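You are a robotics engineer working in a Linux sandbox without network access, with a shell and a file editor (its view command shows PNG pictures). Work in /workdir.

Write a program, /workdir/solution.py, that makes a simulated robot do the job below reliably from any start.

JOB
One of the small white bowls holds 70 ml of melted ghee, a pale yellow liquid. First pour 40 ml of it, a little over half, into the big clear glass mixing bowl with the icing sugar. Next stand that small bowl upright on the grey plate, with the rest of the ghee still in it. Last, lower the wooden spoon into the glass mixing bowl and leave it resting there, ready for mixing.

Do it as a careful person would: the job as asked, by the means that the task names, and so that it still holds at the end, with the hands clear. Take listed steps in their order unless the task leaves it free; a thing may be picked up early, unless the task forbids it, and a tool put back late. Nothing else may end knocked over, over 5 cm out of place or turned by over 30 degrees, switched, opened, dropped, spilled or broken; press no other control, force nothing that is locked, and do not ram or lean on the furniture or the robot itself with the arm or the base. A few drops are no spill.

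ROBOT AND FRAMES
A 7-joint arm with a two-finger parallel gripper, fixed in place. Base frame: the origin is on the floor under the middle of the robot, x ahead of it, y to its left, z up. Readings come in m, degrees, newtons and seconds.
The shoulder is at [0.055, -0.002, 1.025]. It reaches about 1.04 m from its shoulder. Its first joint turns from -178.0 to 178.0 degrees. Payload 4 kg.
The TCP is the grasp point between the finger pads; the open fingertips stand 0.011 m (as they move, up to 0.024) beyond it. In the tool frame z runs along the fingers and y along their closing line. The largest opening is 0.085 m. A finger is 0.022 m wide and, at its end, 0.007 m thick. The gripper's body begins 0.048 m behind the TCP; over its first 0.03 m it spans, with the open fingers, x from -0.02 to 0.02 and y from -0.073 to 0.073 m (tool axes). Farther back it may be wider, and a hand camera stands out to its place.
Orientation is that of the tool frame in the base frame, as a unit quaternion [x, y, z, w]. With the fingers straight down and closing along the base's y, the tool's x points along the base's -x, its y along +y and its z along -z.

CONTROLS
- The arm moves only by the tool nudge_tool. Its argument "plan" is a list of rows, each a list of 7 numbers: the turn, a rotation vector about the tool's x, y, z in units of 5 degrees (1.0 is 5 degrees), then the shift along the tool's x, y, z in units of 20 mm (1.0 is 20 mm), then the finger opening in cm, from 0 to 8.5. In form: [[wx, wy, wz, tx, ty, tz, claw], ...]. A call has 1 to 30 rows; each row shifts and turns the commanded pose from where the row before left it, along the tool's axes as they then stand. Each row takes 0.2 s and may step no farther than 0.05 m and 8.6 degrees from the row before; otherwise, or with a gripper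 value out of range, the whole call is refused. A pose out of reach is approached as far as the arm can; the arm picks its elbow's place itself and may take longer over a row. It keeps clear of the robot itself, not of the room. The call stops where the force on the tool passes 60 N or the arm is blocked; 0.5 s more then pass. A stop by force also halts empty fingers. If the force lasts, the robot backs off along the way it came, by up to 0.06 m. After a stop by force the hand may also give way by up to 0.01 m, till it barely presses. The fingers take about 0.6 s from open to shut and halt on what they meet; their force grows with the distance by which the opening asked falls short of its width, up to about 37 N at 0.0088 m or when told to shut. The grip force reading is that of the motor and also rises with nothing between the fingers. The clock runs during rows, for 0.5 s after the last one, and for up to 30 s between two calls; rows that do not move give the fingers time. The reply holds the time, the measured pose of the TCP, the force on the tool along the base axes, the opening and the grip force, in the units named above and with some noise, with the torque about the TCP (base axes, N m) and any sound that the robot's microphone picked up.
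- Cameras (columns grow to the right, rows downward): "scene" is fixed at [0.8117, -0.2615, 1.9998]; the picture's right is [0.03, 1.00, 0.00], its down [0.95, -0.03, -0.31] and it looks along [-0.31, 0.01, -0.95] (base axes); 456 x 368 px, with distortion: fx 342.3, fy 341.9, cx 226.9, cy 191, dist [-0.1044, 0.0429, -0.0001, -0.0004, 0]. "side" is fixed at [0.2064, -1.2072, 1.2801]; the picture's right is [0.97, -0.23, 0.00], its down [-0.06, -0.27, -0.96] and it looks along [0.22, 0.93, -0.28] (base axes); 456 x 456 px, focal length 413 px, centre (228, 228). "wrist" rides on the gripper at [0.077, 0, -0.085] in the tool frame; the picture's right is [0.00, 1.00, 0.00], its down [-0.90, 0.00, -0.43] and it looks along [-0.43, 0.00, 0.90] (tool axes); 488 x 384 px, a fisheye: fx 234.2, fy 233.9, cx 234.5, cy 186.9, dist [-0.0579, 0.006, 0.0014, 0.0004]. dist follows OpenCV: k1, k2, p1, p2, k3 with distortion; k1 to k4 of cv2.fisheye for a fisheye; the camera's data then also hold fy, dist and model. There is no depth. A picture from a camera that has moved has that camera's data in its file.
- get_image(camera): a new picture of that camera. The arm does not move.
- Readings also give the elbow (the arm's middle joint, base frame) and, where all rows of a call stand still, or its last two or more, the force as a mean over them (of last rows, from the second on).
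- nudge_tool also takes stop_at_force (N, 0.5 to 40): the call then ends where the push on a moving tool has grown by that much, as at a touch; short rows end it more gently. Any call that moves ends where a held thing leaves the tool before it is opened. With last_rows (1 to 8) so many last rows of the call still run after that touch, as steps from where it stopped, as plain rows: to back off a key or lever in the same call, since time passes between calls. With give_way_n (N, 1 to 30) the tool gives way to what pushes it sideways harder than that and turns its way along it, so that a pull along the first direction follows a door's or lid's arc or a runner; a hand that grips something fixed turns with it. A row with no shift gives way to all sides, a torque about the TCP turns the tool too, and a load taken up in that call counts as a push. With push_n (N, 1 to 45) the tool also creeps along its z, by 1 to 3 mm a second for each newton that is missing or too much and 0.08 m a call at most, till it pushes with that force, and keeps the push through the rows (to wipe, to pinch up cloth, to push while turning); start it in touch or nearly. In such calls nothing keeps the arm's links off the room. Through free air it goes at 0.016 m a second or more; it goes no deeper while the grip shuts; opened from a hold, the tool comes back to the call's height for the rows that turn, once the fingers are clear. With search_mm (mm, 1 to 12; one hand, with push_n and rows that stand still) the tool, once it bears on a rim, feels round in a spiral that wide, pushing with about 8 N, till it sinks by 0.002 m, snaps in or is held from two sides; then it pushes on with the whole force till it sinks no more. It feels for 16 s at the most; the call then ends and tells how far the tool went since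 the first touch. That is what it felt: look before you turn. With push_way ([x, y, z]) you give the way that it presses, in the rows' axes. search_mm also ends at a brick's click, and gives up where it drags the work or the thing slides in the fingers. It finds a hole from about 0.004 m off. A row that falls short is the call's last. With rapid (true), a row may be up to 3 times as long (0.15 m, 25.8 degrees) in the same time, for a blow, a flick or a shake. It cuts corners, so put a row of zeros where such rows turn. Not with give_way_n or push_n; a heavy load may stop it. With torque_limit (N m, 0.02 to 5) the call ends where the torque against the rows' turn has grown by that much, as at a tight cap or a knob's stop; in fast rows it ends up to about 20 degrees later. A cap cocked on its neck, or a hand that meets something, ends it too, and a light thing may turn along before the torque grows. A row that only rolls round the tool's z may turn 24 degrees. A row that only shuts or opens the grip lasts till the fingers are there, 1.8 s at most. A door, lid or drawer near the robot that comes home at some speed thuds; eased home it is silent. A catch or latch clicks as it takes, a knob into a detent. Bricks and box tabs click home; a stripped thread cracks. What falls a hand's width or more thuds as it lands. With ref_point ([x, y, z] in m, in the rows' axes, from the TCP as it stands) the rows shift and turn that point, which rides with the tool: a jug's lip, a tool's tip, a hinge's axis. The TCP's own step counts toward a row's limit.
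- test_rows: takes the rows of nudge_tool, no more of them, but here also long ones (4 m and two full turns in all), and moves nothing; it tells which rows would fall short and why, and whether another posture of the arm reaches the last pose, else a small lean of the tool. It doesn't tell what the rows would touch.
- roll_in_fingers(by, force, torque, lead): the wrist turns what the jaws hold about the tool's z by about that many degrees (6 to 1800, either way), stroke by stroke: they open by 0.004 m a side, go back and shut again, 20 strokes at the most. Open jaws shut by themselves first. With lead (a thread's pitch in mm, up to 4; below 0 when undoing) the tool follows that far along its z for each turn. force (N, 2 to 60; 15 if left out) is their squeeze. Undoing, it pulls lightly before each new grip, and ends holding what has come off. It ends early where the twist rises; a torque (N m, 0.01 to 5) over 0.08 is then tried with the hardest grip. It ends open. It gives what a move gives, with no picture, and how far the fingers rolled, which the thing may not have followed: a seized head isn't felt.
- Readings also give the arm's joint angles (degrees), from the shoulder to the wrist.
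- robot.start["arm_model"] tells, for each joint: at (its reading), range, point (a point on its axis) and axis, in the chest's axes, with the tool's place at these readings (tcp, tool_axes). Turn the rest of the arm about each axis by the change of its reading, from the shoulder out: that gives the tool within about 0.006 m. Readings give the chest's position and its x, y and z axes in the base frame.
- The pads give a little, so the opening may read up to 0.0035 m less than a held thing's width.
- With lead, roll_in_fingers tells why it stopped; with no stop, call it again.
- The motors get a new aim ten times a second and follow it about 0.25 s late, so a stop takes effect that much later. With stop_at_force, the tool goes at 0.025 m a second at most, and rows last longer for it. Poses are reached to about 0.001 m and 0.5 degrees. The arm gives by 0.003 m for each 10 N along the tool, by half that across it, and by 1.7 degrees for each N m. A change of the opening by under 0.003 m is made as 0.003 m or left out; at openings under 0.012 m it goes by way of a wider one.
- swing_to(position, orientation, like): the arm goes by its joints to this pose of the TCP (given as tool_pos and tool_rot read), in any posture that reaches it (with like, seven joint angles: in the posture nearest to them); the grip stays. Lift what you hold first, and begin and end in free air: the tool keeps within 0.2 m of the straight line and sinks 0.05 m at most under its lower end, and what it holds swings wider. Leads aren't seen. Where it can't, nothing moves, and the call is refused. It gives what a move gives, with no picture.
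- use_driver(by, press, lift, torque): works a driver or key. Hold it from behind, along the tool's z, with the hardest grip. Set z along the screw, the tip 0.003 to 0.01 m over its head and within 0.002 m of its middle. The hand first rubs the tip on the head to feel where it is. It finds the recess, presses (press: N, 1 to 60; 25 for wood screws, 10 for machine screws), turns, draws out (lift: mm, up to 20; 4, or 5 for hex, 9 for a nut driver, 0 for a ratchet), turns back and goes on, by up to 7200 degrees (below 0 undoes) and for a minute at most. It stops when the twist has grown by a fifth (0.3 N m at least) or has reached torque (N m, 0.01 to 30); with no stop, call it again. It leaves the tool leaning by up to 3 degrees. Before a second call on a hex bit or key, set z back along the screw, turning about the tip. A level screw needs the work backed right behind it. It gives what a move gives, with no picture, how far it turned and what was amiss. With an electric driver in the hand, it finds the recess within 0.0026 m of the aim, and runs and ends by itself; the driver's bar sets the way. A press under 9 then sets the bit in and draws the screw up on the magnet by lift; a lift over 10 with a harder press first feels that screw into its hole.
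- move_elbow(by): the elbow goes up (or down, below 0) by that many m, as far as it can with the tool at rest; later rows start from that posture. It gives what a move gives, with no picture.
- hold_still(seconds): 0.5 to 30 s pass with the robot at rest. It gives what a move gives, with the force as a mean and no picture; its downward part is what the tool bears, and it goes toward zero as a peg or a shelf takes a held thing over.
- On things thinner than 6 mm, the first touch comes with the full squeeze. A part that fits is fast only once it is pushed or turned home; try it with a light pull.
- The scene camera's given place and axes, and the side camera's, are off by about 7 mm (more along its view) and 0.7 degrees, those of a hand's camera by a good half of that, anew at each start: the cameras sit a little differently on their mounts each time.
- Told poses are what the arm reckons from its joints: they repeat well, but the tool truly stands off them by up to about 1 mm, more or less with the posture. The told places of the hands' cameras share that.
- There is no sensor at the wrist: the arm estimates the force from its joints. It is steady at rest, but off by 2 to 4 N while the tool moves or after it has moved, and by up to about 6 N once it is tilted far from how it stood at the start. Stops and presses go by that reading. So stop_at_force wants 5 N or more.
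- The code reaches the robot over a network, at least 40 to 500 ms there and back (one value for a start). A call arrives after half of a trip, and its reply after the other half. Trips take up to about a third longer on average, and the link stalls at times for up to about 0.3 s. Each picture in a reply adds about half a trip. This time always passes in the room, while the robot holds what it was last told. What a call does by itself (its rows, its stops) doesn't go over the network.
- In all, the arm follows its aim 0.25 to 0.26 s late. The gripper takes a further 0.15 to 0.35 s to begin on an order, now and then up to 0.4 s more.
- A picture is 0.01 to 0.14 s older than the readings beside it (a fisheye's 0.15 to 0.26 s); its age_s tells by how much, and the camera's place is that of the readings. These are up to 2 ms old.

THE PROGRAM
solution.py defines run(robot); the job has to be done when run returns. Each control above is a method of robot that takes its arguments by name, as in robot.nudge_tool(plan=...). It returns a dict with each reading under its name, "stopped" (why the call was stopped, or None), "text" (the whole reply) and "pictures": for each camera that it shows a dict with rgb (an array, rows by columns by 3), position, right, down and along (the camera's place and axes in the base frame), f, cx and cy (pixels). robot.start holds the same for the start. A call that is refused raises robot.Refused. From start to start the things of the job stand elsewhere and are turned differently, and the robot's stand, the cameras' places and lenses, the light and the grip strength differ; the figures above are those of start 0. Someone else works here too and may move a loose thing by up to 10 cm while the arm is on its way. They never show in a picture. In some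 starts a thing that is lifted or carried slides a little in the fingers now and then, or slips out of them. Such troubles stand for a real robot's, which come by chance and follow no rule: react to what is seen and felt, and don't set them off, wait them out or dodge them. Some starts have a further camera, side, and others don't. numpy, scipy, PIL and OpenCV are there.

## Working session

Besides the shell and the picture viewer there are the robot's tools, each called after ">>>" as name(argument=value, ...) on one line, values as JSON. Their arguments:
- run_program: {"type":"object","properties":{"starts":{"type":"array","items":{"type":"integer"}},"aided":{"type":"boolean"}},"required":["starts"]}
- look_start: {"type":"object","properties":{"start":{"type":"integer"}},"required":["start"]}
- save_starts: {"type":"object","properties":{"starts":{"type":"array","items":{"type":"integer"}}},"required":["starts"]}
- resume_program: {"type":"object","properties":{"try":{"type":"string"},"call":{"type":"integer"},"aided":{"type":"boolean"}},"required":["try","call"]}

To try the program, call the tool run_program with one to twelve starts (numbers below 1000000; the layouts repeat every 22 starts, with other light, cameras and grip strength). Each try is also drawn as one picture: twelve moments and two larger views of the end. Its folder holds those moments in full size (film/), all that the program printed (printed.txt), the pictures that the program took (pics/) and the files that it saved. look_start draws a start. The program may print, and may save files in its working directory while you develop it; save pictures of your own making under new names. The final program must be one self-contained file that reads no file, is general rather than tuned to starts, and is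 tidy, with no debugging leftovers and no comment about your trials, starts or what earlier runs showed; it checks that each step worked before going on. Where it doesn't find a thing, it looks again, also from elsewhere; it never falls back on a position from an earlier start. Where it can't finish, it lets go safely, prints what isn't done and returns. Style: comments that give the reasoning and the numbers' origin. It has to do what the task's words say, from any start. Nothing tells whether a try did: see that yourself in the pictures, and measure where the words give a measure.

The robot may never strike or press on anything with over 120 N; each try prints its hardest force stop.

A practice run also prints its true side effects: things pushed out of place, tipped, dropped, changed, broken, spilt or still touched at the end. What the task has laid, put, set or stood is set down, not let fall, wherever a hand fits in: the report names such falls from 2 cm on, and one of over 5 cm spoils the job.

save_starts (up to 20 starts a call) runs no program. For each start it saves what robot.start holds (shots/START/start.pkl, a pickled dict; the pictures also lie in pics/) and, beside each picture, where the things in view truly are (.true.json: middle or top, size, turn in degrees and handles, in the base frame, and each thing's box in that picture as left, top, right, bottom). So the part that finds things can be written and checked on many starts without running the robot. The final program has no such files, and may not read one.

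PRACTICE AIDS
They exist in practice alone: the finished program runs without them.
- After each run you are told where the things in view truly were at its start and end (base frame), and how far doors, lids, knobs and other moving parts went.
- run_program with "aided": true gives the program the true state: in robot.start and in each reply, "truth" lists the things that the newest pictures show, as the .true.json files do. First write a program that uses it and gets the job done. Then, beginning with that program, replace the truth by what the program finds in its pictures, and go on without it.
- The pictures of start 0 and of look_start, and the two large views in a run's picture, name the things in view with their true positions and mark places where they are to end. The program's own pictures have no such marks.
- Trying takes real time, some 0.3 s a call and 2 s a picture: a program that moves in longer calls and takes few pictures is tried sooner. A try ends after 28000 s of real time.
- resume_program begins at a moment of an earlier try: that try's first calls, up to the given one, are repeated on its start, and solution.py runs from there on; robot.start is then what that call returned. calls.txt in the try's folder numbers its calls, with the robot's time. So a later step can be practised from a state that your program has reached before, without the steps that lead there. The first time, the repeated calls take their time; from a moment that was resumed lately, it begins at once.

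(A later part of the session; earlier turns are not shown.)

View /workdir/view/a.png

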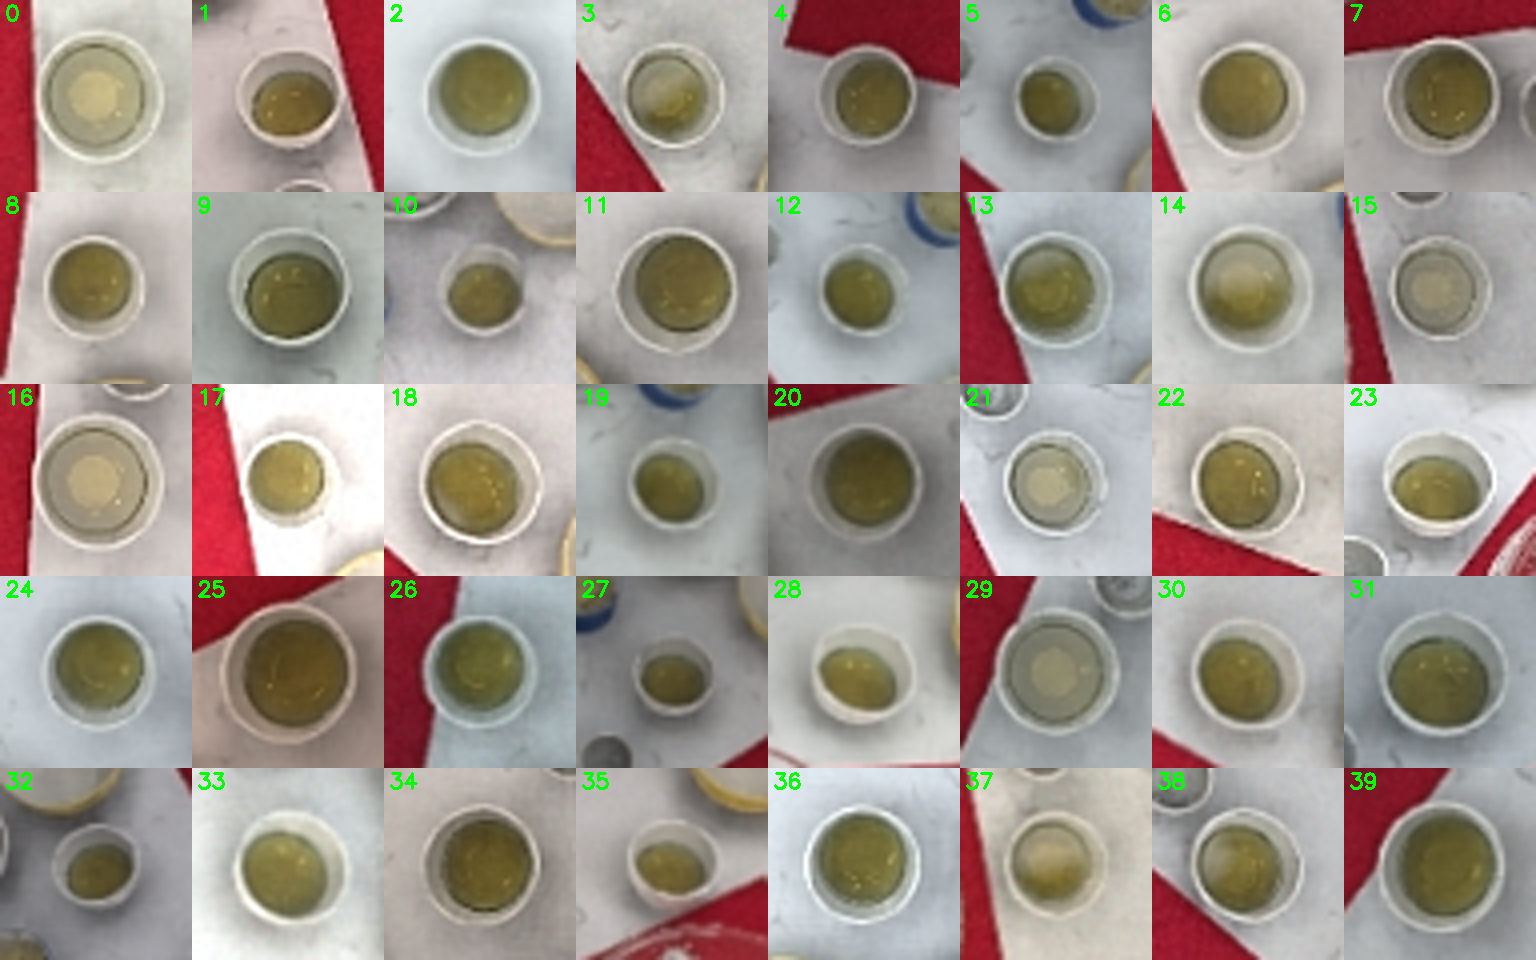

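View /workdir/view/b.png

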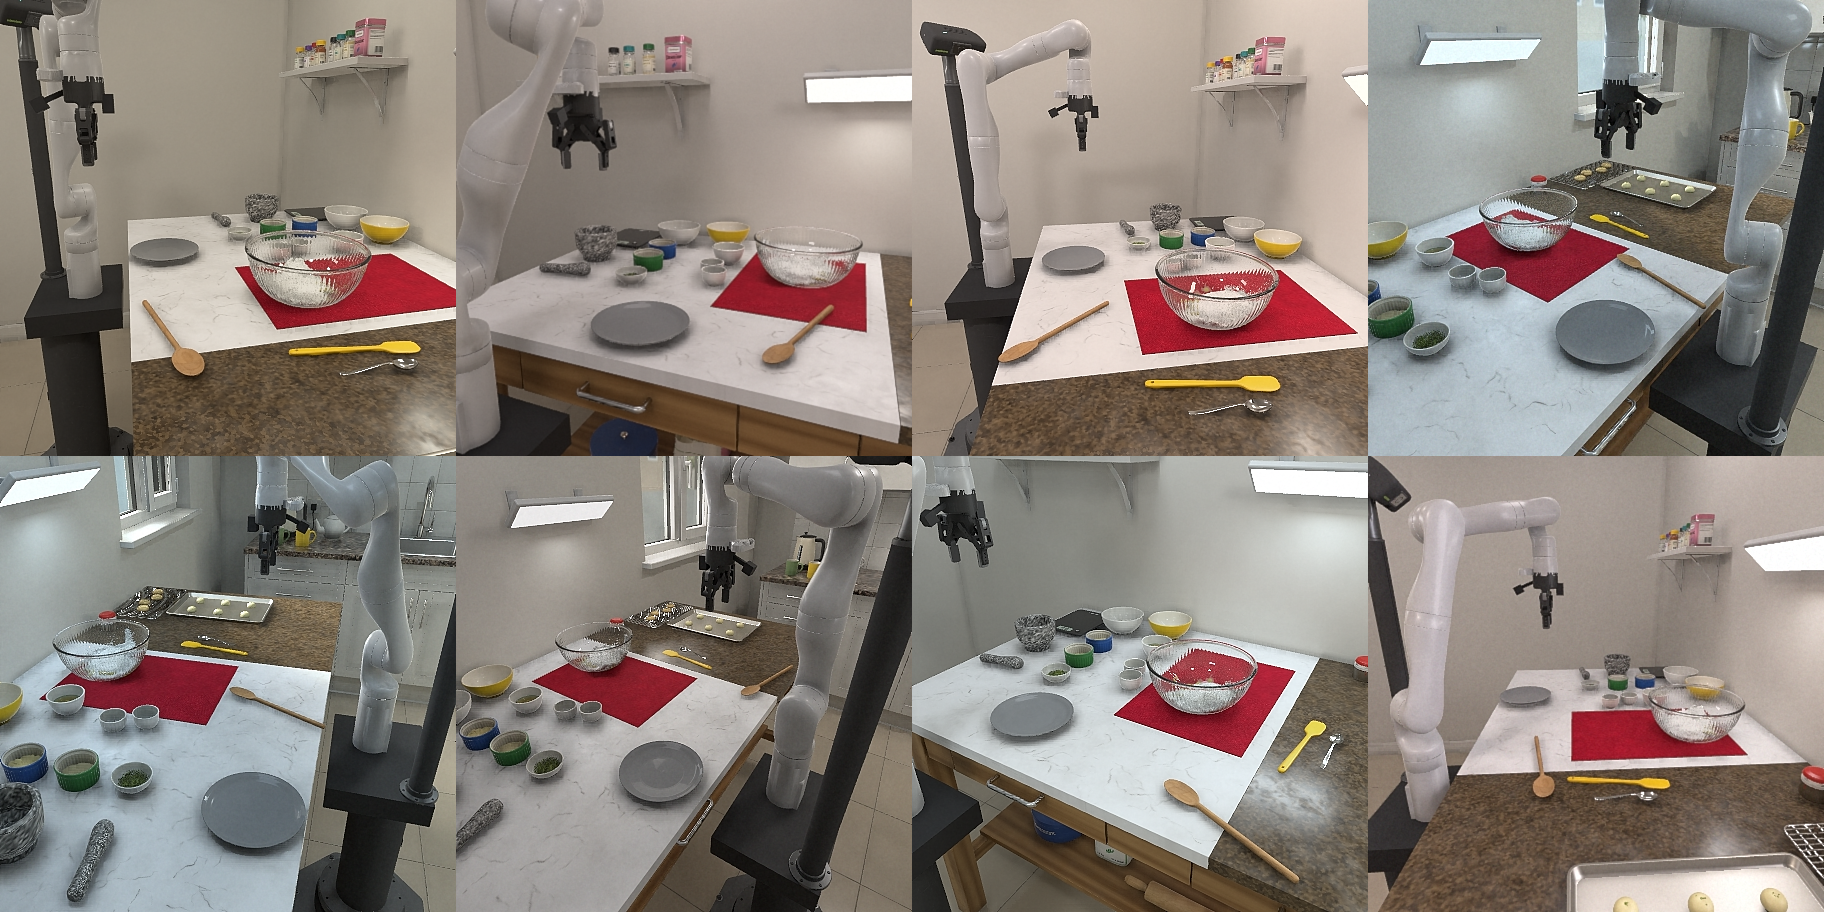

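```bash
cd /workdir; cat > dev/lib0.py <<'EOF'
import numpy as np, cv2, pickle, time
from scipy.spatial.transform import Rotation as Rot

def unit(v):
    v=np.asarray(v,float); return v/np.linalg.norm(v)
def rot(axis,deg):
    return Rot.from_rotvec(unit(axis)*np.radians(deg)).as_matrix()
def frame(z,xhint):
    z=unit(z); x=unit(np.asarray(xhint,float)-z*np.dot(z,xhint)); return np.column_stack([x,np.cross(z,x),z])

class Arm:
    def __init__(s,robot):
        s.r=robot; s.take(robot.start); s.claw=8.5; s.n=0
    def take(s,rep):
        s.rep=rep; s.p=np.array(rep['tool_pos'],float); s.R=Rot.from_quat(rep['tool_rot']).as_matrix(); s.q=np.array(rep['joint angles']); return rep
    def rows(s,poses,step=0.04,turn=7.0):
        p,R=s.p,s.R; out=[]
        for p1,R1 in poses:
            rv=Rot.from_matrix(R.T@R1).as_rotvec()
            n=max(1,int(np.ceil(max(np.linalg.norm(p1-p)/step,np.degrees(np.linalg.norm(rv))/turn))))
            d=(p1-p)/n
            for i in range(n):
                out.append([*(np.degrees(rv/n)/5),*(R.T@d/0.02),s.claw])
                R=R@Rot.from_rotvec(rv/n).as_matrix()
            p=p1
        return [[float(v) for v in r] for r in out]
    def go(s,p,R=None,step=0.04,turn=7.0,**kw):
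        R=s.R if R is None else R
        rows=s.rows([(np.array(p,float),R)],step,turn)
        for i in range(0,len(rows),30):
            rep=s.take(s.r.nudge_tool(plan=rows[i:i+30],**kw))
            if rep['stopped']: print('STOP',rep['stopped']); break
        print('go',np.round(p,3),'err mm',np.round((s.p-p)*1000,1),'deg',round(np.degrees(Rot.from_matrix(s.R.T@R).magnitude()),2),'q',s.q,'F',rep['ft_force'],'t',rep['time_s'],list(rep.get('pictures',{})))
        return rep
    def grip(s,w,n=5):
        s.claw=w
        rep=s.take(s.r.nudge_tool(plan=[[0,0,0,0,0,0,w]]*n)); print('grip',rep['width'],rep['grasp_force']); return rep
    def snap(s,name,cam='wrist'):
        rep=s.r.get_image(camera=cam)
        d={k:v for k,v in rep.items()}
        d['p']=s.p; d['R']=s.R
        pickle.dump(d,open(f'{name}.pkl','wb'))
        return rep
def truth(rep):
    t=rep['truth']
    if isinstance(t,dict):
        t=t.get('things',t)
    return {x['name']:x for x in t}
CAM_P=np.array([0.077,0,-0.085]); CAM_Z=unit([-0.43,0,0.903])
def look_pose(target,direction,dist,xhint):
    Rc=frame(direction,xhint)
    R=Rc@frame(CAM_Z,[1,0,0]).T
    return np.array(target)-unit(direction)*dist-R@CAM_P,R
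EOF
cat > dev/e1.py <<'EOF'
def run(robot):
    a=Arm(robot)
    print(robot.start['truth'])
    T=truth(robot.start)
    b=np.array(T['small bowl']['centre'])
    u=unit([b[0]-0.06,b[1],0]); z=np.array([0,0,1.]); l=np.cross(z,u)
    rep=a.go([0.45,-0.2,1.2]); print(rep['text'])
    rep=a.go([0.45,-0.2,1.2],frame(-z,l))
    rep=a.go([0.45,-0.2,1.2],frame(-z,u))
    print(a.snap('w0')['text'])
    for i,(tilt,dist) in enumerate([(20,0.3),(10,0.2),(30,0.19),(45,0.2),(55,0.22)]):
        d=u*np.sin(np.radians(tilt))-z*np.cos(np.radians(tilt))
        p,R=look_pose(b,d,dist,u+z*0.5)
        print(robot.test_rows(plan=a.rows([(p,R)]))['text'])
        a.go(p,R); robot.hold_still(seconds=0.5)
        a.snap(f'b{i}')
        if i==2: a.snap('side','side'); a.snap('scene','scene')
    a.go(a.p+[0,0,0.15])
    m=np.array(T['mixing bowl']['centre']); u=unit([m[0]-0.06,m[1],0])
    for i,(tilt,dist) in enumerate([(0,0.3),(35,0.32)]):
        d=u*np.sin(np.radians(tilt))-z*np.cos(np.radians(tilt))
        p,R=look_pose(m,d,dist,u+z*0.5)
        a.go(p,R); robot.hold_still(seconds=0.5)
        a.snap(f'm{i}')
EOF
cat dev/lib0.py dev/e1.py > solution.py
```

```text
(no output)
```

>>> run_program(starts=[0], aided=true)

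```text
start 0: the program ran to its end; ended at 23 s after 33 calls; force stops 0; side effects: none; picture: runs/003_start0/film.png
truly, at the start (base frame, m): small bowl middle [0.826, -0.154, 0.888], turned 180.0 degrees; mixing bowl middle [0.587, -0.394, 0.919], turned -175.0 degrees; side plate middle [0.295, -0.051, 0.87], turned -19.0 degrees; wooden spoon middle [0.257, -0.504, 0.868], turned -76.0 degrees
truly, at the end (base frame, m): small bowl middle [0.826, -0.154, 0.888], turned 180.0 degrees; mixing bowl middle [0.587, -0.394, 0.919], turned -175.0 degrees; side plate middle [0.295, -0.051, 0.87], turned -19.0 degrees; wooden spoon middle [0.257, -0.504, 0.868], turned -76.0 degrees; pinch bowl middle [0.613, -0.161, 0.881], turned -90.0 degrees; fluted ramekin middle [0.687, -0.13, 0.879], turned -90.0 degrees; dish of chopped pistachios middle [0.55, 0.05, 0.875], turned -90.0 degrees; place mat middle [0.71, -0.366, 0.861], its own corners [[0.47, -0.2, 0.862], [0.47, -0.532, 0.862], [0.95, -0.533, 0.862], [0.95, -0.2, 0.862]], 100% lying open
 5.5 []
go [ 0.45 -0.2   1.2 ] err mm [-1.9  0.3 -1.5] deg 135.32 q [  12.5   34.9   93.4   58.1  -40.4  117.4 -175.8] F [0.9, -0.2, 0.4] t 6.5 []
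taken
would fall short: row 1, 2, 3, 4, 5, 6, 7, 8, 9, 10, 11, 12, 13, 14, 15, 16, 17, 18, 19, 20 (row 1: joint 6, 7 at its end (1 is at the shoulder); short by 0.014 m and 6.0 degrees; another posture of the arm reaches the last pose)
go [ 0.732 -0.135  1.055] err mm [-282.7  -64.7  140.6] deg 138.36 q [  13.    35.7   95.4   59.   -41.8  117.4 -175.3] F [0.5, -0.7, 0.5] t 7.5 []
would fall short: row 1, 2, 3, 4, 5, 6, 7, 8, 9, 10, 11, 12, 13, 14, 15, 16, 17, 18, 19, 20 (row 1: joint 6, 7 at its end (1 is at the shoulder); short by 0.018 m and 6.0 degrees; another posture of the arm reaches the last pose)
go [ 0.779 -0.145  0.971] err mm [-328.   -55.6  222.8] deg 136.06 q [  13.3   36.4   97.2   59.7  -43.2  117.3 -175.2] F [0.6, -0.9, 0.7] t 9.8 []
would fall short: row 1, 2, 3, 4, 5, 6, 7, 8, 9, 10, 11, 12, 13, 14, 15, 16, 17, 18, 19, 20 (row 1: joint 6, 7 at its end (1 is at the shoulder); short by 0.018 m and 6.0 degrees; another posture of the arm reaches the last pose)
go [ 0.759 -0.14   0.941] err mm [-307.   -59.   250.5] deg 138.57 q [  13.1   36.6   96.9   60.   -43.5  117.4 -175.7] F [0.9, -0.9, 1.3] t 11.9 []
would fall short: row 1, 2, 3, 4, 5, 6, 7, 8, 9, 10, 11, 12, 13, 14, 15, 16, 17, 18, 19, 20, 21 (row 1: joint 6, 7 at its end (1 is at the shoulder); short by 0.017 m and 6.0 degrees; another posture of the arm reaches the last pose)
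go [ 0.741 -0.137  0.928] err mm [-287.9  -62.8  260.8] deg 141.11 q [  13.4   37.4   98.7   60.8  -44.8  117.4 -175.2] F [0.6, -1.1, 1.3] t 14.5 []
would fall short: row 1, 2, 3, 4, 5, 6, 7, 8, 9, 10, 11, 12, 13, 14, 15, 16, 17, 19, 21 (row 1: joint 6, 7 at its end (1 is at the shoulder); short by 0.015 m and 6.0 degrees; another posture of the arm reaches the last pose)
go [ 0.719 -0.132  0.924] err mm [-264.8  -66.3  261.1] deg 142.47 q [  13.5   37.9   99.5   61.8  -45.9  117.3 -175.6] F [0.3, -0.9, 1.8] t 16.7 []
go [ 0.454 -0.199  1.335] err mm [-1.000e+00 -1.000e-01 -1.466e+02] deg 0.67 q [  13.6   37.4   99.7   61.8  -45.9  117.3 -175.5] F [0.9, -1.1, 1.5] t 18.8 []
go [ 0.561 -0.374  1.109] err mm [-107.4  173.8   77.5] deg 156.85 q [  13.5   37.6   99.7   62.1  -46.   117.1 -175.8] F [0.7, -0.8, 1.8] t 19.6 []
go [ 0.469 -0.306  1.072] err mm [-16.  104.3 112.1] deg 157.05 q [  13.5   38.6  102.2   63.4  -48.1  117.5 -175.4] F [0.8, -1.2, 1.8] t 21.6 []
```

```bash
cd /workdir; ls runs/003_start0 runs/003_start0/*/; head -c 3500 runs/003_start0/printed.txt; cat runs/003_start0/calls.txt | head
```

```text
runs/003_start0:
b0.pkl
b1.pkl
b2.pkl
b3.pkl
b4.pkl
calls.txt
film
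film.png
m0.pkl
m1.pkl
pics
printed.txt
scene.pkl
side.pkl
solution.py
w0.pkl

runs/003_start0/film/:
00_0s.png
01_0s.png
02_6s.png
03_6s.png
04_11s.png
05_11s.png
06_13s.png
07_13s.png
08_19s.png
09_19s.png
10_23s.png
11_23s.png

runs/003_start0/pics/:
000_scene.json
000_scene.png
000_side.json
000_side.png
000_wrist.json
000_wrist.png
005_wrist.json
005_wrist.png
009_wrist.json
009_wrist.png
014_wrist.json
014_wrist.png
018_wrist.json
018_wrist.png
019_side.json
019_side.png
020_scene.json
020_scene.png
024_wrist.json
024_wrist.png
028_wrist.json
028_wrist.png
033_wrist.json
033_wrist.png
036_wrist.json
036_wrist.png
[{'name': 'small bowl', 'centre': [0.826, -0.154, 0.888], 'size': [0.095, 0.093, 0.056], 'yaw': 180.0, 'tilt': 0, 'foot_top_z': [0.86, 0.916]}, {'name': 'mixing bowl', 'centre': [0.587, -0.394, 0.919], 'size': [0.28, 0.28, 0.115], 'yaw': -175.0, 'tilt': 0, 'foot_top_z': [0.862, 0.977]}, {'name': 'side plate', 'centre': [0.295, -0.051, 0.87], 'size': [0.2, 0.197, 0.02], 'yaw': -19.0, 'tilt': 0, 'foot_top_z': [0.86, 0.88]}, {'name': 'wooden spoon', 'centre': [0.257, -0.504, 0.868], 'size': [0.299, 0.048, 0.016], 'yaw': -76.0, 'tilt': 0, 'foot_top_z': [0.86, 0.876], 'handles': [[0.243, -0.446, 0.866]]}]
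go [ 0.45 -0.2   1.2 ] err mm [ 0.3 -0.1 -0.2] deg 0.16 q [ -30.    19.1   -4.7   54.9    1.7  106.1 -154. ] F [1.1, -1.5, 0.6] t 2.5 []
time_s: 2.5
tool_pos: [0.4503, -0.2001, 1.1998]
tool_rot: [0.0, 1.0, 0.0, -0.001]
ft_force: [1.1, -1.5, 0.6]
moment: [0.16, 0.12, 0.05]
width: 0.0852
grasp_force: 0.2
joint angles: [-30.0, 19.1, -4.7, 54.9, 1.7, 106.1, -154.0]
elbow: [0.176, -0.073, 1.4231]
joints allow a turn about the tool's z of: [20.0, -360.0]
chest position: [0.0001, -0.0001, 1.0248]
chest axes: [[1.0, 0.0001, 0.0], [-0.0001, 1.0, 0.0], [0.0, 0.0, 1.0]]
go [ 0.45 -0.2   1.2 ] err mm [-1.1  0.6 -0.6] deg 45.93 q [  12.4   34.9   93.3   57.7  -40.6  117.5 -175.5] F [0.7, -0.1, 0.2] t 5.5 []
go [ 0.45 -0.2   1.2 ] err mm [-1.9  0.3 -1.5] deg 135.32 q [  12.5   34.9   93.4   58.1  -40.4  117.4 -175.8] F [0.9, -0.2, 0.4] t 6.5 []
taken
would fall short: row 1, 2, 3, 4, 5, 6, 7, 8, 9, 10, 11, 12, 13, 14, 15, 16, 17, 18, 19, 20 (row 1: joint 6, 7 at its end (1 is at the shoulder); short by 0.014 m and 6.0 degrees; another posture of the arm reaches the last pose)
go [ 0.732 -0.135  1.055] err mm [-282.7  -64.7  140.6] deg 138.36 q [  13.    35.7   95.4   59.   -41.8  117.4 -175.3] F [0.5, -0.7, 0.5] t 7.5 []
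would fall short: row 1, 2, 3, 4, 5, 6, 7, 8, 9, 10, 11, 12, 13, 14, 15, 16, 17, 18, 19, 20 (row 1: joint 6, 7 at its end (1 is at the shoulder); short by 0.018 m and 6.0 degrees; another posture of the arm reaches the last pose)
go [ 0.779 -0.145  0.971] err mm [-328.   -55.6  222.8] deg 136.06 q [  13.3   36.4   97.2   59.7  -43.2  117.3 -175.2] F [0.6, -0.9, 0.7] t 9.8 []
would fall short: row 1, 2, 3, 4, 5, 6, 7, 8, 9, 10, 11, 12, 13, 14, 15, 16, 17, 18, 19, 20 (row 1: joint 6, 7 at its end (1 is at the shoulder); short by 0.018 m and 6.0 degrees; another posture of the arm reaches the last pose)
go [ 0.759 -0.14   0.941] err mm [-307.   -59.   250.5] deg 138.57 q [  13.1   36.6   96.9   60.   -43.5  117.4 -175.7] F [0.9, -0.9, 1.3] t 11.9 []
would fall short: row 1, 2, 3, 4, 5, 6, 7, 8, 9, 10, 11, 12, 13, 14, 15, 16, 17, 18, 19, 20, 21 (row 1: joint 6, 7 at its end (1 is at the shoulder); short by 0.017 m and 6.0 degrees; another posture of the arm reaches the last pose)
go [ 0.741 -0.137  0.928] err mm [-287.9  -62.8  260.8] deg 141.11 q [  13.4   37.4   98.7   60.8  -44.8  117.4 -175.2] F [0.6, -1.1, 1.3] t 14.5 []
would fall short: row 1, 2, 3, 4, 5, 6, 7, 8, 9, 10, 11, 12, 13, 14, 15, 16, 17, 19, 21 (row 1: joint 6, 7 at its end (1 is at the shoulder); short by 0.015 m and 6.0 degrees; another posture of the arm reaches the last pose)
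go [ 0.719 -0.132  0.924] err mm [-264.8  -66.3  261.1] deg 142.47 q [  13.5   37.9   99.5   61.8  -45.9  117.3 -175.6] F [0.3, -0.9, 1.8] t 16.7 []
go [ 0.454 -0.199  1.335] err mm [-1.000e+00 -1.000e-01 -1.466e+02] deg 0.67 q [  13.6   37.4   99.7   61.8  -45.9  117.3 -175.5] F [0.9, -1.1, 1.5] t1 2.5 s nudge_tool
2 5.5 s nudge_tool
3 6.5 s nudge_tool
4 6.6 s get_image
5 6.7 s test_rows
6 7.5 s nudge_tool
7 8.7 s hold_still
8 8.8 s get_image
9 8.9 s test_rows
10 9.8 s nudge_tool
```

View /workdir/runs/003_start0/film.png

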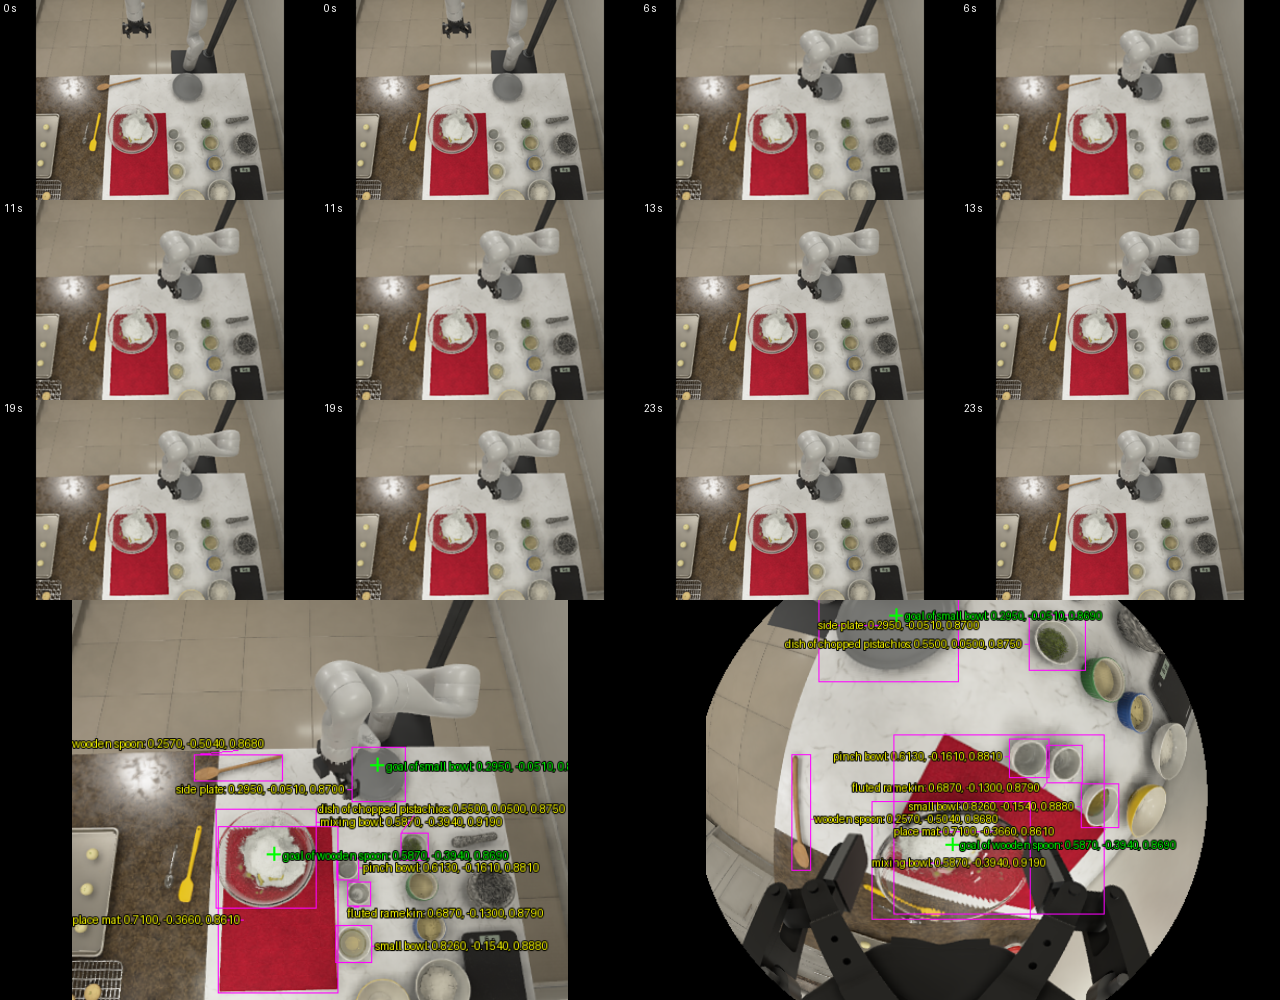

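```bash
cd /workdir; cat >> dev/lib0.py <<'EOF'

class Kin:
    def __init__(s,start):
        m=start['arm_model']; s.at=np.array(m['at']); s.lim=np.array(m['range'])
        C=np.array(start['chest axes']).T; o=np.array(start['chest position'])
        s.pts=np.array(m['point'])@C.T+o; s.ax=np.array([unit(C@a) for a in m['axis']])
        s.tcp=C@m['tcp']+o; s.R0=Rot.from_matrix(C@np.array(m['tool_axes']).T).as_matrix()
    def fk(s,q):
        R=np.eye(3); t=np.zeros(3); P=[];A=[]
        for i in range(7):
            P.append(R@s.pts[i]+t); A.append(R@s.ax[i])
            Ri=cv2.Rodrigues(s.ax[i]*np.radians(q[i]-s.at[i]))[0]
            t=t+R@(s.pts[i]-Ri@s.pts[i]); R=R@Ri
        return R@s.tcp+t,R@s.R0,np.array(P),np.array(A)
    def ik(s,p,R,q0=None):
        if q0 is None:
            q0=np.array([np.degrees(np.arctan2(p[1],p[0]-0.06)),30,0,70,0,60,0.])
        q=np.array(q0,float)
        for it in range(80):
            pp,RR,P,A=s.fk(q)
            e=np.r_[p-pp,0.3*Rot.from_matrix(R@RR.T).as_rotvec()]
            J=np.vstack([np.cross(A,pp-P).T,0.3*A.T])
            Ji=J.T@np.linalg.inv(J@J.T+1e-4*np.eye(6))
            n=np.zeros(7); n[2]=-np.radians(q[2])*0.3
            dq=np.degrees(Ji@e+(np.eye(7)-Ji@J)@n*(it<60))
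            dq*=min(1,15/max(np.abs(dq).max(),1e-9))
            q=np.clip(q+dq,s.lim[:,0]+3,s.lim[:,1]-3)
        return q,np.linalg.norm(e)
def swing(a,k,p,R):
    q,e=k.ik(np.array(p),R)
    rep=a.take(a.r.swing_to(position=[float(v) for v in p],orientation=[float(v) for v in Rot.from_matrix(R).as_quat()],like=[float(v) for v in q]))
    print('swing',np.round(q),round(e,4),a.q,np.round((a.p-p)*1000,1),rep['time_s'],rep['stopped'])
EOF
python3 - <<'EOF'
import sys; sys.path.insert(0,'/workdir/dev')
from lib0 import *
d=pickle.load(open('/workdir/shots/0/start.pkl','rb'))
k=Kin(d)
print(k.fk([-30.0, 19.1, -4.7, 54.9, 1.7, 106.1, -154.0])[:2])
print(k.fk([13.5 ,  38.6,  102.2 ,  63.4 , -48.1,  117.5, -175.4])[0])
print(k.fk([0,0,0,0,0,0,0]))
z=np.array([0,0,1.])
for r in (0.7,0.8,0.87,0.91,0.97):
  for t in (20,30,40,45,50,60):
    dd=np.array([np.sin(np.radians(t)),0,-np.cos(np.radians(t))])
    q,e=k.ik(np.array([0.06+r,0,0.905]),frame(dd,[1,0,0]))
    print(r,t,np.round(q),round(e,4))
EOF
python3 - <<'EOF'
s=open('/workdir/dev/e1.py').read()
a=s.index("    rep=a.go([0.45,-0.2,1.2]); print"); b=s.index("    print(a.snap('w0')")
s=s[:a]+"    k=Kin(robot.start); swing(a,k,[0.5,-0.15,1.2],frame(-z+0.3*u,u))\n"+s[b:]
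s=s.replace("        print(robot.test_rows(plan=a.rows([(p,R)]))['text'])\n","")
open('/workdir/dev/e1.py','w').write(s)
EOF
cat dev/lib0.py dev/e1.py > solution.py
```

```text
(array([ 0.45013615, -0.20023463,  1.20014062]), array([[-9.99998542e-01,  8.09321524e-04, -1.50362970e-03],
       [ 8.11056038e-04,  9.99999006e-01, -1.15330025e-03],
       [ 1.50269481e-03, -1.15451810e-03, -9.99998204e-01]]))
[ 0.45342345 -0.20165735  1.18413064]
(array([6.02034541e-02, 1.32489122e-03, 2.06947873e+00]), array([[-9.99999972e-01, -2.34358700e-04,  3.39245805e-05],
       [ 2.34360186e-04, -9.99999972e-01,  4.38166615e-05],
       [ 3.39143107e-05,  4.38246108e-05,  9.99999998e-01]]), array([[ 6.01000000e-02, -1.12000000e-04,  8.96400000e-01],
       [ 6.01260281e-02, -5.48315664e-03,  1.02480000e+00],
       [ 6.01091938e-02, -1.19086826e-02,  1.23520552e+00],
       [ 6.00746687e-02, -5.49221276e-03,  1.44558557e+00],
       [ 6.00884820e-02,  8.95907417e-04,  1.65406014e+00],
       [ 6.01611504e-02,  1.05965273e-03,  1.75997873e+00],
       [ 6.01985518e-02,  1.27550491e-03,  1.92737871e+00]]), array([[ 0.00000000e+00,  0.00000000e+00,  1.00000000e+00],
       [ 3.05497555e-04,  9.99999953e-01,  0.00000000e+00],
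       [-4.57575213e-05, -2.06049188e-05, -9.99999999e-01],
       [ 2.54229344e-04,  9.99999968e-01, -9.71614708e-06],
       [-5.88533081e-05,  5.05242107e-05, -9.99999997e-01],
       [ 2.94987283e-04,  9.99999956e-01, -1.25082579e-05],
       [-3.41245804e-05, -4.38166226e-05, -9.99999998e-01]]))
0.7 20 [-0. 46.  0. 66. -0. 48.  0.] 0.0
0.7 30 [-0. 41. -0. 81. -0. 28.  0.] 0.0
0.7 40 [-0. 39. -0. 92. -0.  8.  0.] 0.0
0.7 45 [-0. 39. -0. 98.  0. -1. -0.] 0.0
0.7 50 [ -0.  39.  -0. 102.   0. -11.  -0.] 0.0
0.7 60 [ -0.  42.   0. 109.   0. -32.  -0.] 0.0
0.8 20 [-0. 65.  0. 27. -0. 68.  0.] 0.0
0.8 30 [-0. 55.  0. 52. -0. 43.  0.] 0.0
0.8 40 [-0. 51.  0. 68. -0. 21.  0.] 0.0
0.8 45 [-0. 49. -0. 74. -0. 11.  0.] 0.0
0.8 50 [-0. 49. -0. 80. -0.  1.  0.] 0.0
0.8 60 [ -0.  50.  -0.  88.   0. -18.  -0.] 0.0
0.87 20 [ -2.  92.  10.   5. -12. 114.  -8.] 0.4558
0.87 30 [-0. 73.  0. 13. -0. 64.  0.] 0.0
0.87 40 [-0. 61.  0. 45. -0. 34.  0.] 0.0
0.87 45 [-0. 59.  0. 53. -0. 23.  0.] 0.0
0.87 50 [-0. 58.  0. 60. -0. 12.  0.] 0.0
0.87 60 [-0. 57. -0. 71.  0. -8. -0.] 0.0
0.91 20 [ -3.  98.  12.   5. -12. 114. -12.] 0.5528
0.91 30 [-1. 87.  8.  5. -8. 91. -3.] 0.3116
0.91 40 [-0. 71.  0. 23. -0. 46.  0.] 0.0
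0.91 45 [-0. 66.  0. 37. -0. 32.  0.] 0.0
0.91 50 [-0. 64.  0. 46. -0. 20.  0.] 0.0
0.91 60 [-0. 62. -0. 59. -0. -1.  0.] 0.0
0.97 20 [ -4. 105.  13.   5. -13. 114. -16.] 0.6764
0.97 30 [ -3.  99.  13.   5. -13. 114. -14.] 0.6355
0.97 40 [-1. 89.  8.  5. -7. 78. -3.] 0.3293
0.97 45 [-1. 88.  6.  5. -6. 63. -1.] 0.1217
0.97 50 [-0. 83.  2.  5. -2. 46.  0.] 0.0446
0.97 60 [-0. 72.  0. 35. -0. 13.  0.] 0.0
```

>>> run_program(starts=[0], aided=true)

```text
start 0: the program ran to its end; ended at 29 s after 26 calls; force stops 0; side effects: none; picture: runs/004_start0/film.png
truly, at the start (base frame, m): small bowl middle [0.826, -0.154, 0.888], turned 180.0 degrees; mixing bowl middle [0.587, -0.394, 0.919], turned -175.0 degrees; side plate middle [0.295, -0.051, 0.87], turned -19.0 degrees; wooden spoon middle [0.257, -0.504, 0.868], turned -76.0 degrees
truly, at the end (base frame, m): small bowl middle [0.826, -0.154, 0.888], turned 180.0 degrees; mixing bowl middle [0.587, -0.394, 0.919], turned -175.0 degrees; side plate middle [0.295, -0.051, 0.87], turned -19.0 degrees; wooden spoon middle [0.257, -0.504, 0.868], turned -76.0 degrees; pinch bowl middle [0.613, -0.161, 0.881], turned -90.0 degrees; place mat middle [0.71, -0.366, 0.861], its own corners [[0.47, -0.2, 0.862], [0.47, -0.532, 0.862], [0.95, -0.533, 0.862], [0.95, -0.2, 0.862]], 100% lying open; fluted ramekin middle [0.687, -0.13, 0.879], turned -90.0 degrees; spatula middle [0.58, -0.635, 0.864], turned -8.0 degrees; dish of chopped pistachios middle [0.55, 0.05, 0.875], turned -90.0 degrees
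truly, parts that move: kitchen scale tare button slides from 0 (shut) to 2 (open) mm: -0 at the start, -0 to -0 on the way, -0 at the end
[{'name': 'small bowl', 'centre': [0.826, -0.154, 0.888], 'size': [0.095, 0.093, 0.056], 'yaw': 180.0, 'tilt': 0, 'foot_top_z': [0.86, 0.916]}, {'name': 'mixing bowl', 'centre': [0.587, -0.394, 0.919], 'size': [0.28, 0.28, 0.115], 'yaw': -175.0, 'tilt': 0, 'foot_top_z': [0.862, 0.977]}, {'name': 'side plate', 'centre': [0.295, -0.051, 0.87], 'size': [0.2, 0.197, 0.02], 'yaw': -19.0, 'tilt': 0, 'foot_top_z': [0.86, 0.88]}, {'name': 'wooden spoon', 'centre': [0.257, -0.504, 0.868], 'size': [0.299, 0.048, 0.016], 'yaw': -76.0, 'tilt': 0, 'foot_top_z': [0.86, 0.876], 'handles': [[0.243, -0.446, 0.866]]}]
swing [-21.   9.  -0.  70.  -3.  84.   9.] 0.0 [-20.7   9.2   0.   70.4  -2.7  83.8   9.1] [ 0.  -0.2  0.3] 6.3 None
taken
go [ 0.732 -0.135  1.055] err mm [-0.2  1.  -0. ] deg 0.42 q [-11.8  25.3  -0.3  89.5  -0.3  20.    0.4] F [0.5, 0.7, 1.0] t 8.4 []
go [ 0.779 -0.145  0.971] err mm [ 1.2  0.  -0.3] deg 0.55 q [-11.   39.3   0.5  74.8  -0.1  30.1   0.2] F [0.3, 0.1, 0.9] t 10.9 []
go [ 0.759 -0.14   0.941] err mm [-0.8  0.3 -0.1] deg 0.31 q [-12.2  37.5  -0.9 102.7  -0.2 -15.5   0.5] F [0.9, 0.6, -0.2] t 13.6 []
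go [ 0.741 -0.137  0.928] err mm [-0.3  0.1 -0.1] deg 0.1 q [-1.210e+01  4.420e+01 -8.000e-01  1.156e+02 -1.000e-01 -5.030e+01
  6.000e-01] F [1.7, 1.5, -0.1] t 16.5 []
go [ 0.719 -0.132  0.924] err mm [ 0.4 -0.3  0.6] deg 0.25 q [-12.1  51.1  -0.7 121.5   0.2 -72.8   0.5] F [2.3, 1.1, 0.2] t 18.8 []
go [ 0.719 -0.133  1.075] err mm [-1.1  0.  -0.6] deg 0.16 q [-12.3  28.7  -0.9 119.8   0.  -48.9   0.5] F [1.1, 0.9, 0.5] t 21.6 []
go [ 0.561 -0.374  1.109] err mm [ 0.3 -0.1  0.1] deg 0.11 q [-43.9  25.7 -11.9  67.9   7.   61.5  -4.3] F [0.4, 0.3, 0.3] t 24.5 []
go [ 0.469 -0.306  1.072] err mm [-0.2 -0.6  0.1] deg 0.2 q [-41.7   2.4  -4.4 132.2   2.  -15.1  -1.6] F [1.6, 0.1, -0.6] t 27.9 []
```

```bash
cd /workdir; cat > dev/mont.py <<'EOF'
import sys,pickle,cv2,numpy as np
def load(f):
    if f.endswith('.png'): return cv2.imread(f)
    d=pickle.load(open(f,'rb')); return list(d['pictures'].values())[0]['rgb'][...,::-1].copy()
if __name__=='__main__':
    cols=int(sys.argv[1]); sc=float(sys.argv[2]); ims=[]
    for f in sys.argv[3:]:
        im=load(f); im=cv2.resize(im,None,fx=sc,fy=sc,interpolation=cv2.INTER_CUBIC); cv2.putText(im,f[-22:],(3,14),0,0.45,(0,255,0),1); ims.append(im)
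    H=max(i.shape[0] for i in ims);W=max(i.shape[1] for i in ims)
    ims=[cv2.copyMakeBorder(i,0,H-i.shape[0],0,W-i.shape[1],0) for i in ims]
    while len(ims)%cols: ims.append(np.zeros_like(ims[0]))
    cv2.imwrite('/workdir/view/a.png',np.vstack([np.hstack(ims[i:i+cols]) for i in range(0,len(ims),cols)]))
EOF
cd runs/004_start0; python3 ../../dev/mont.py 3 1.3 w0.pkl b?.pkl m?.pkl side.pkl
```

```text
(no output)
```

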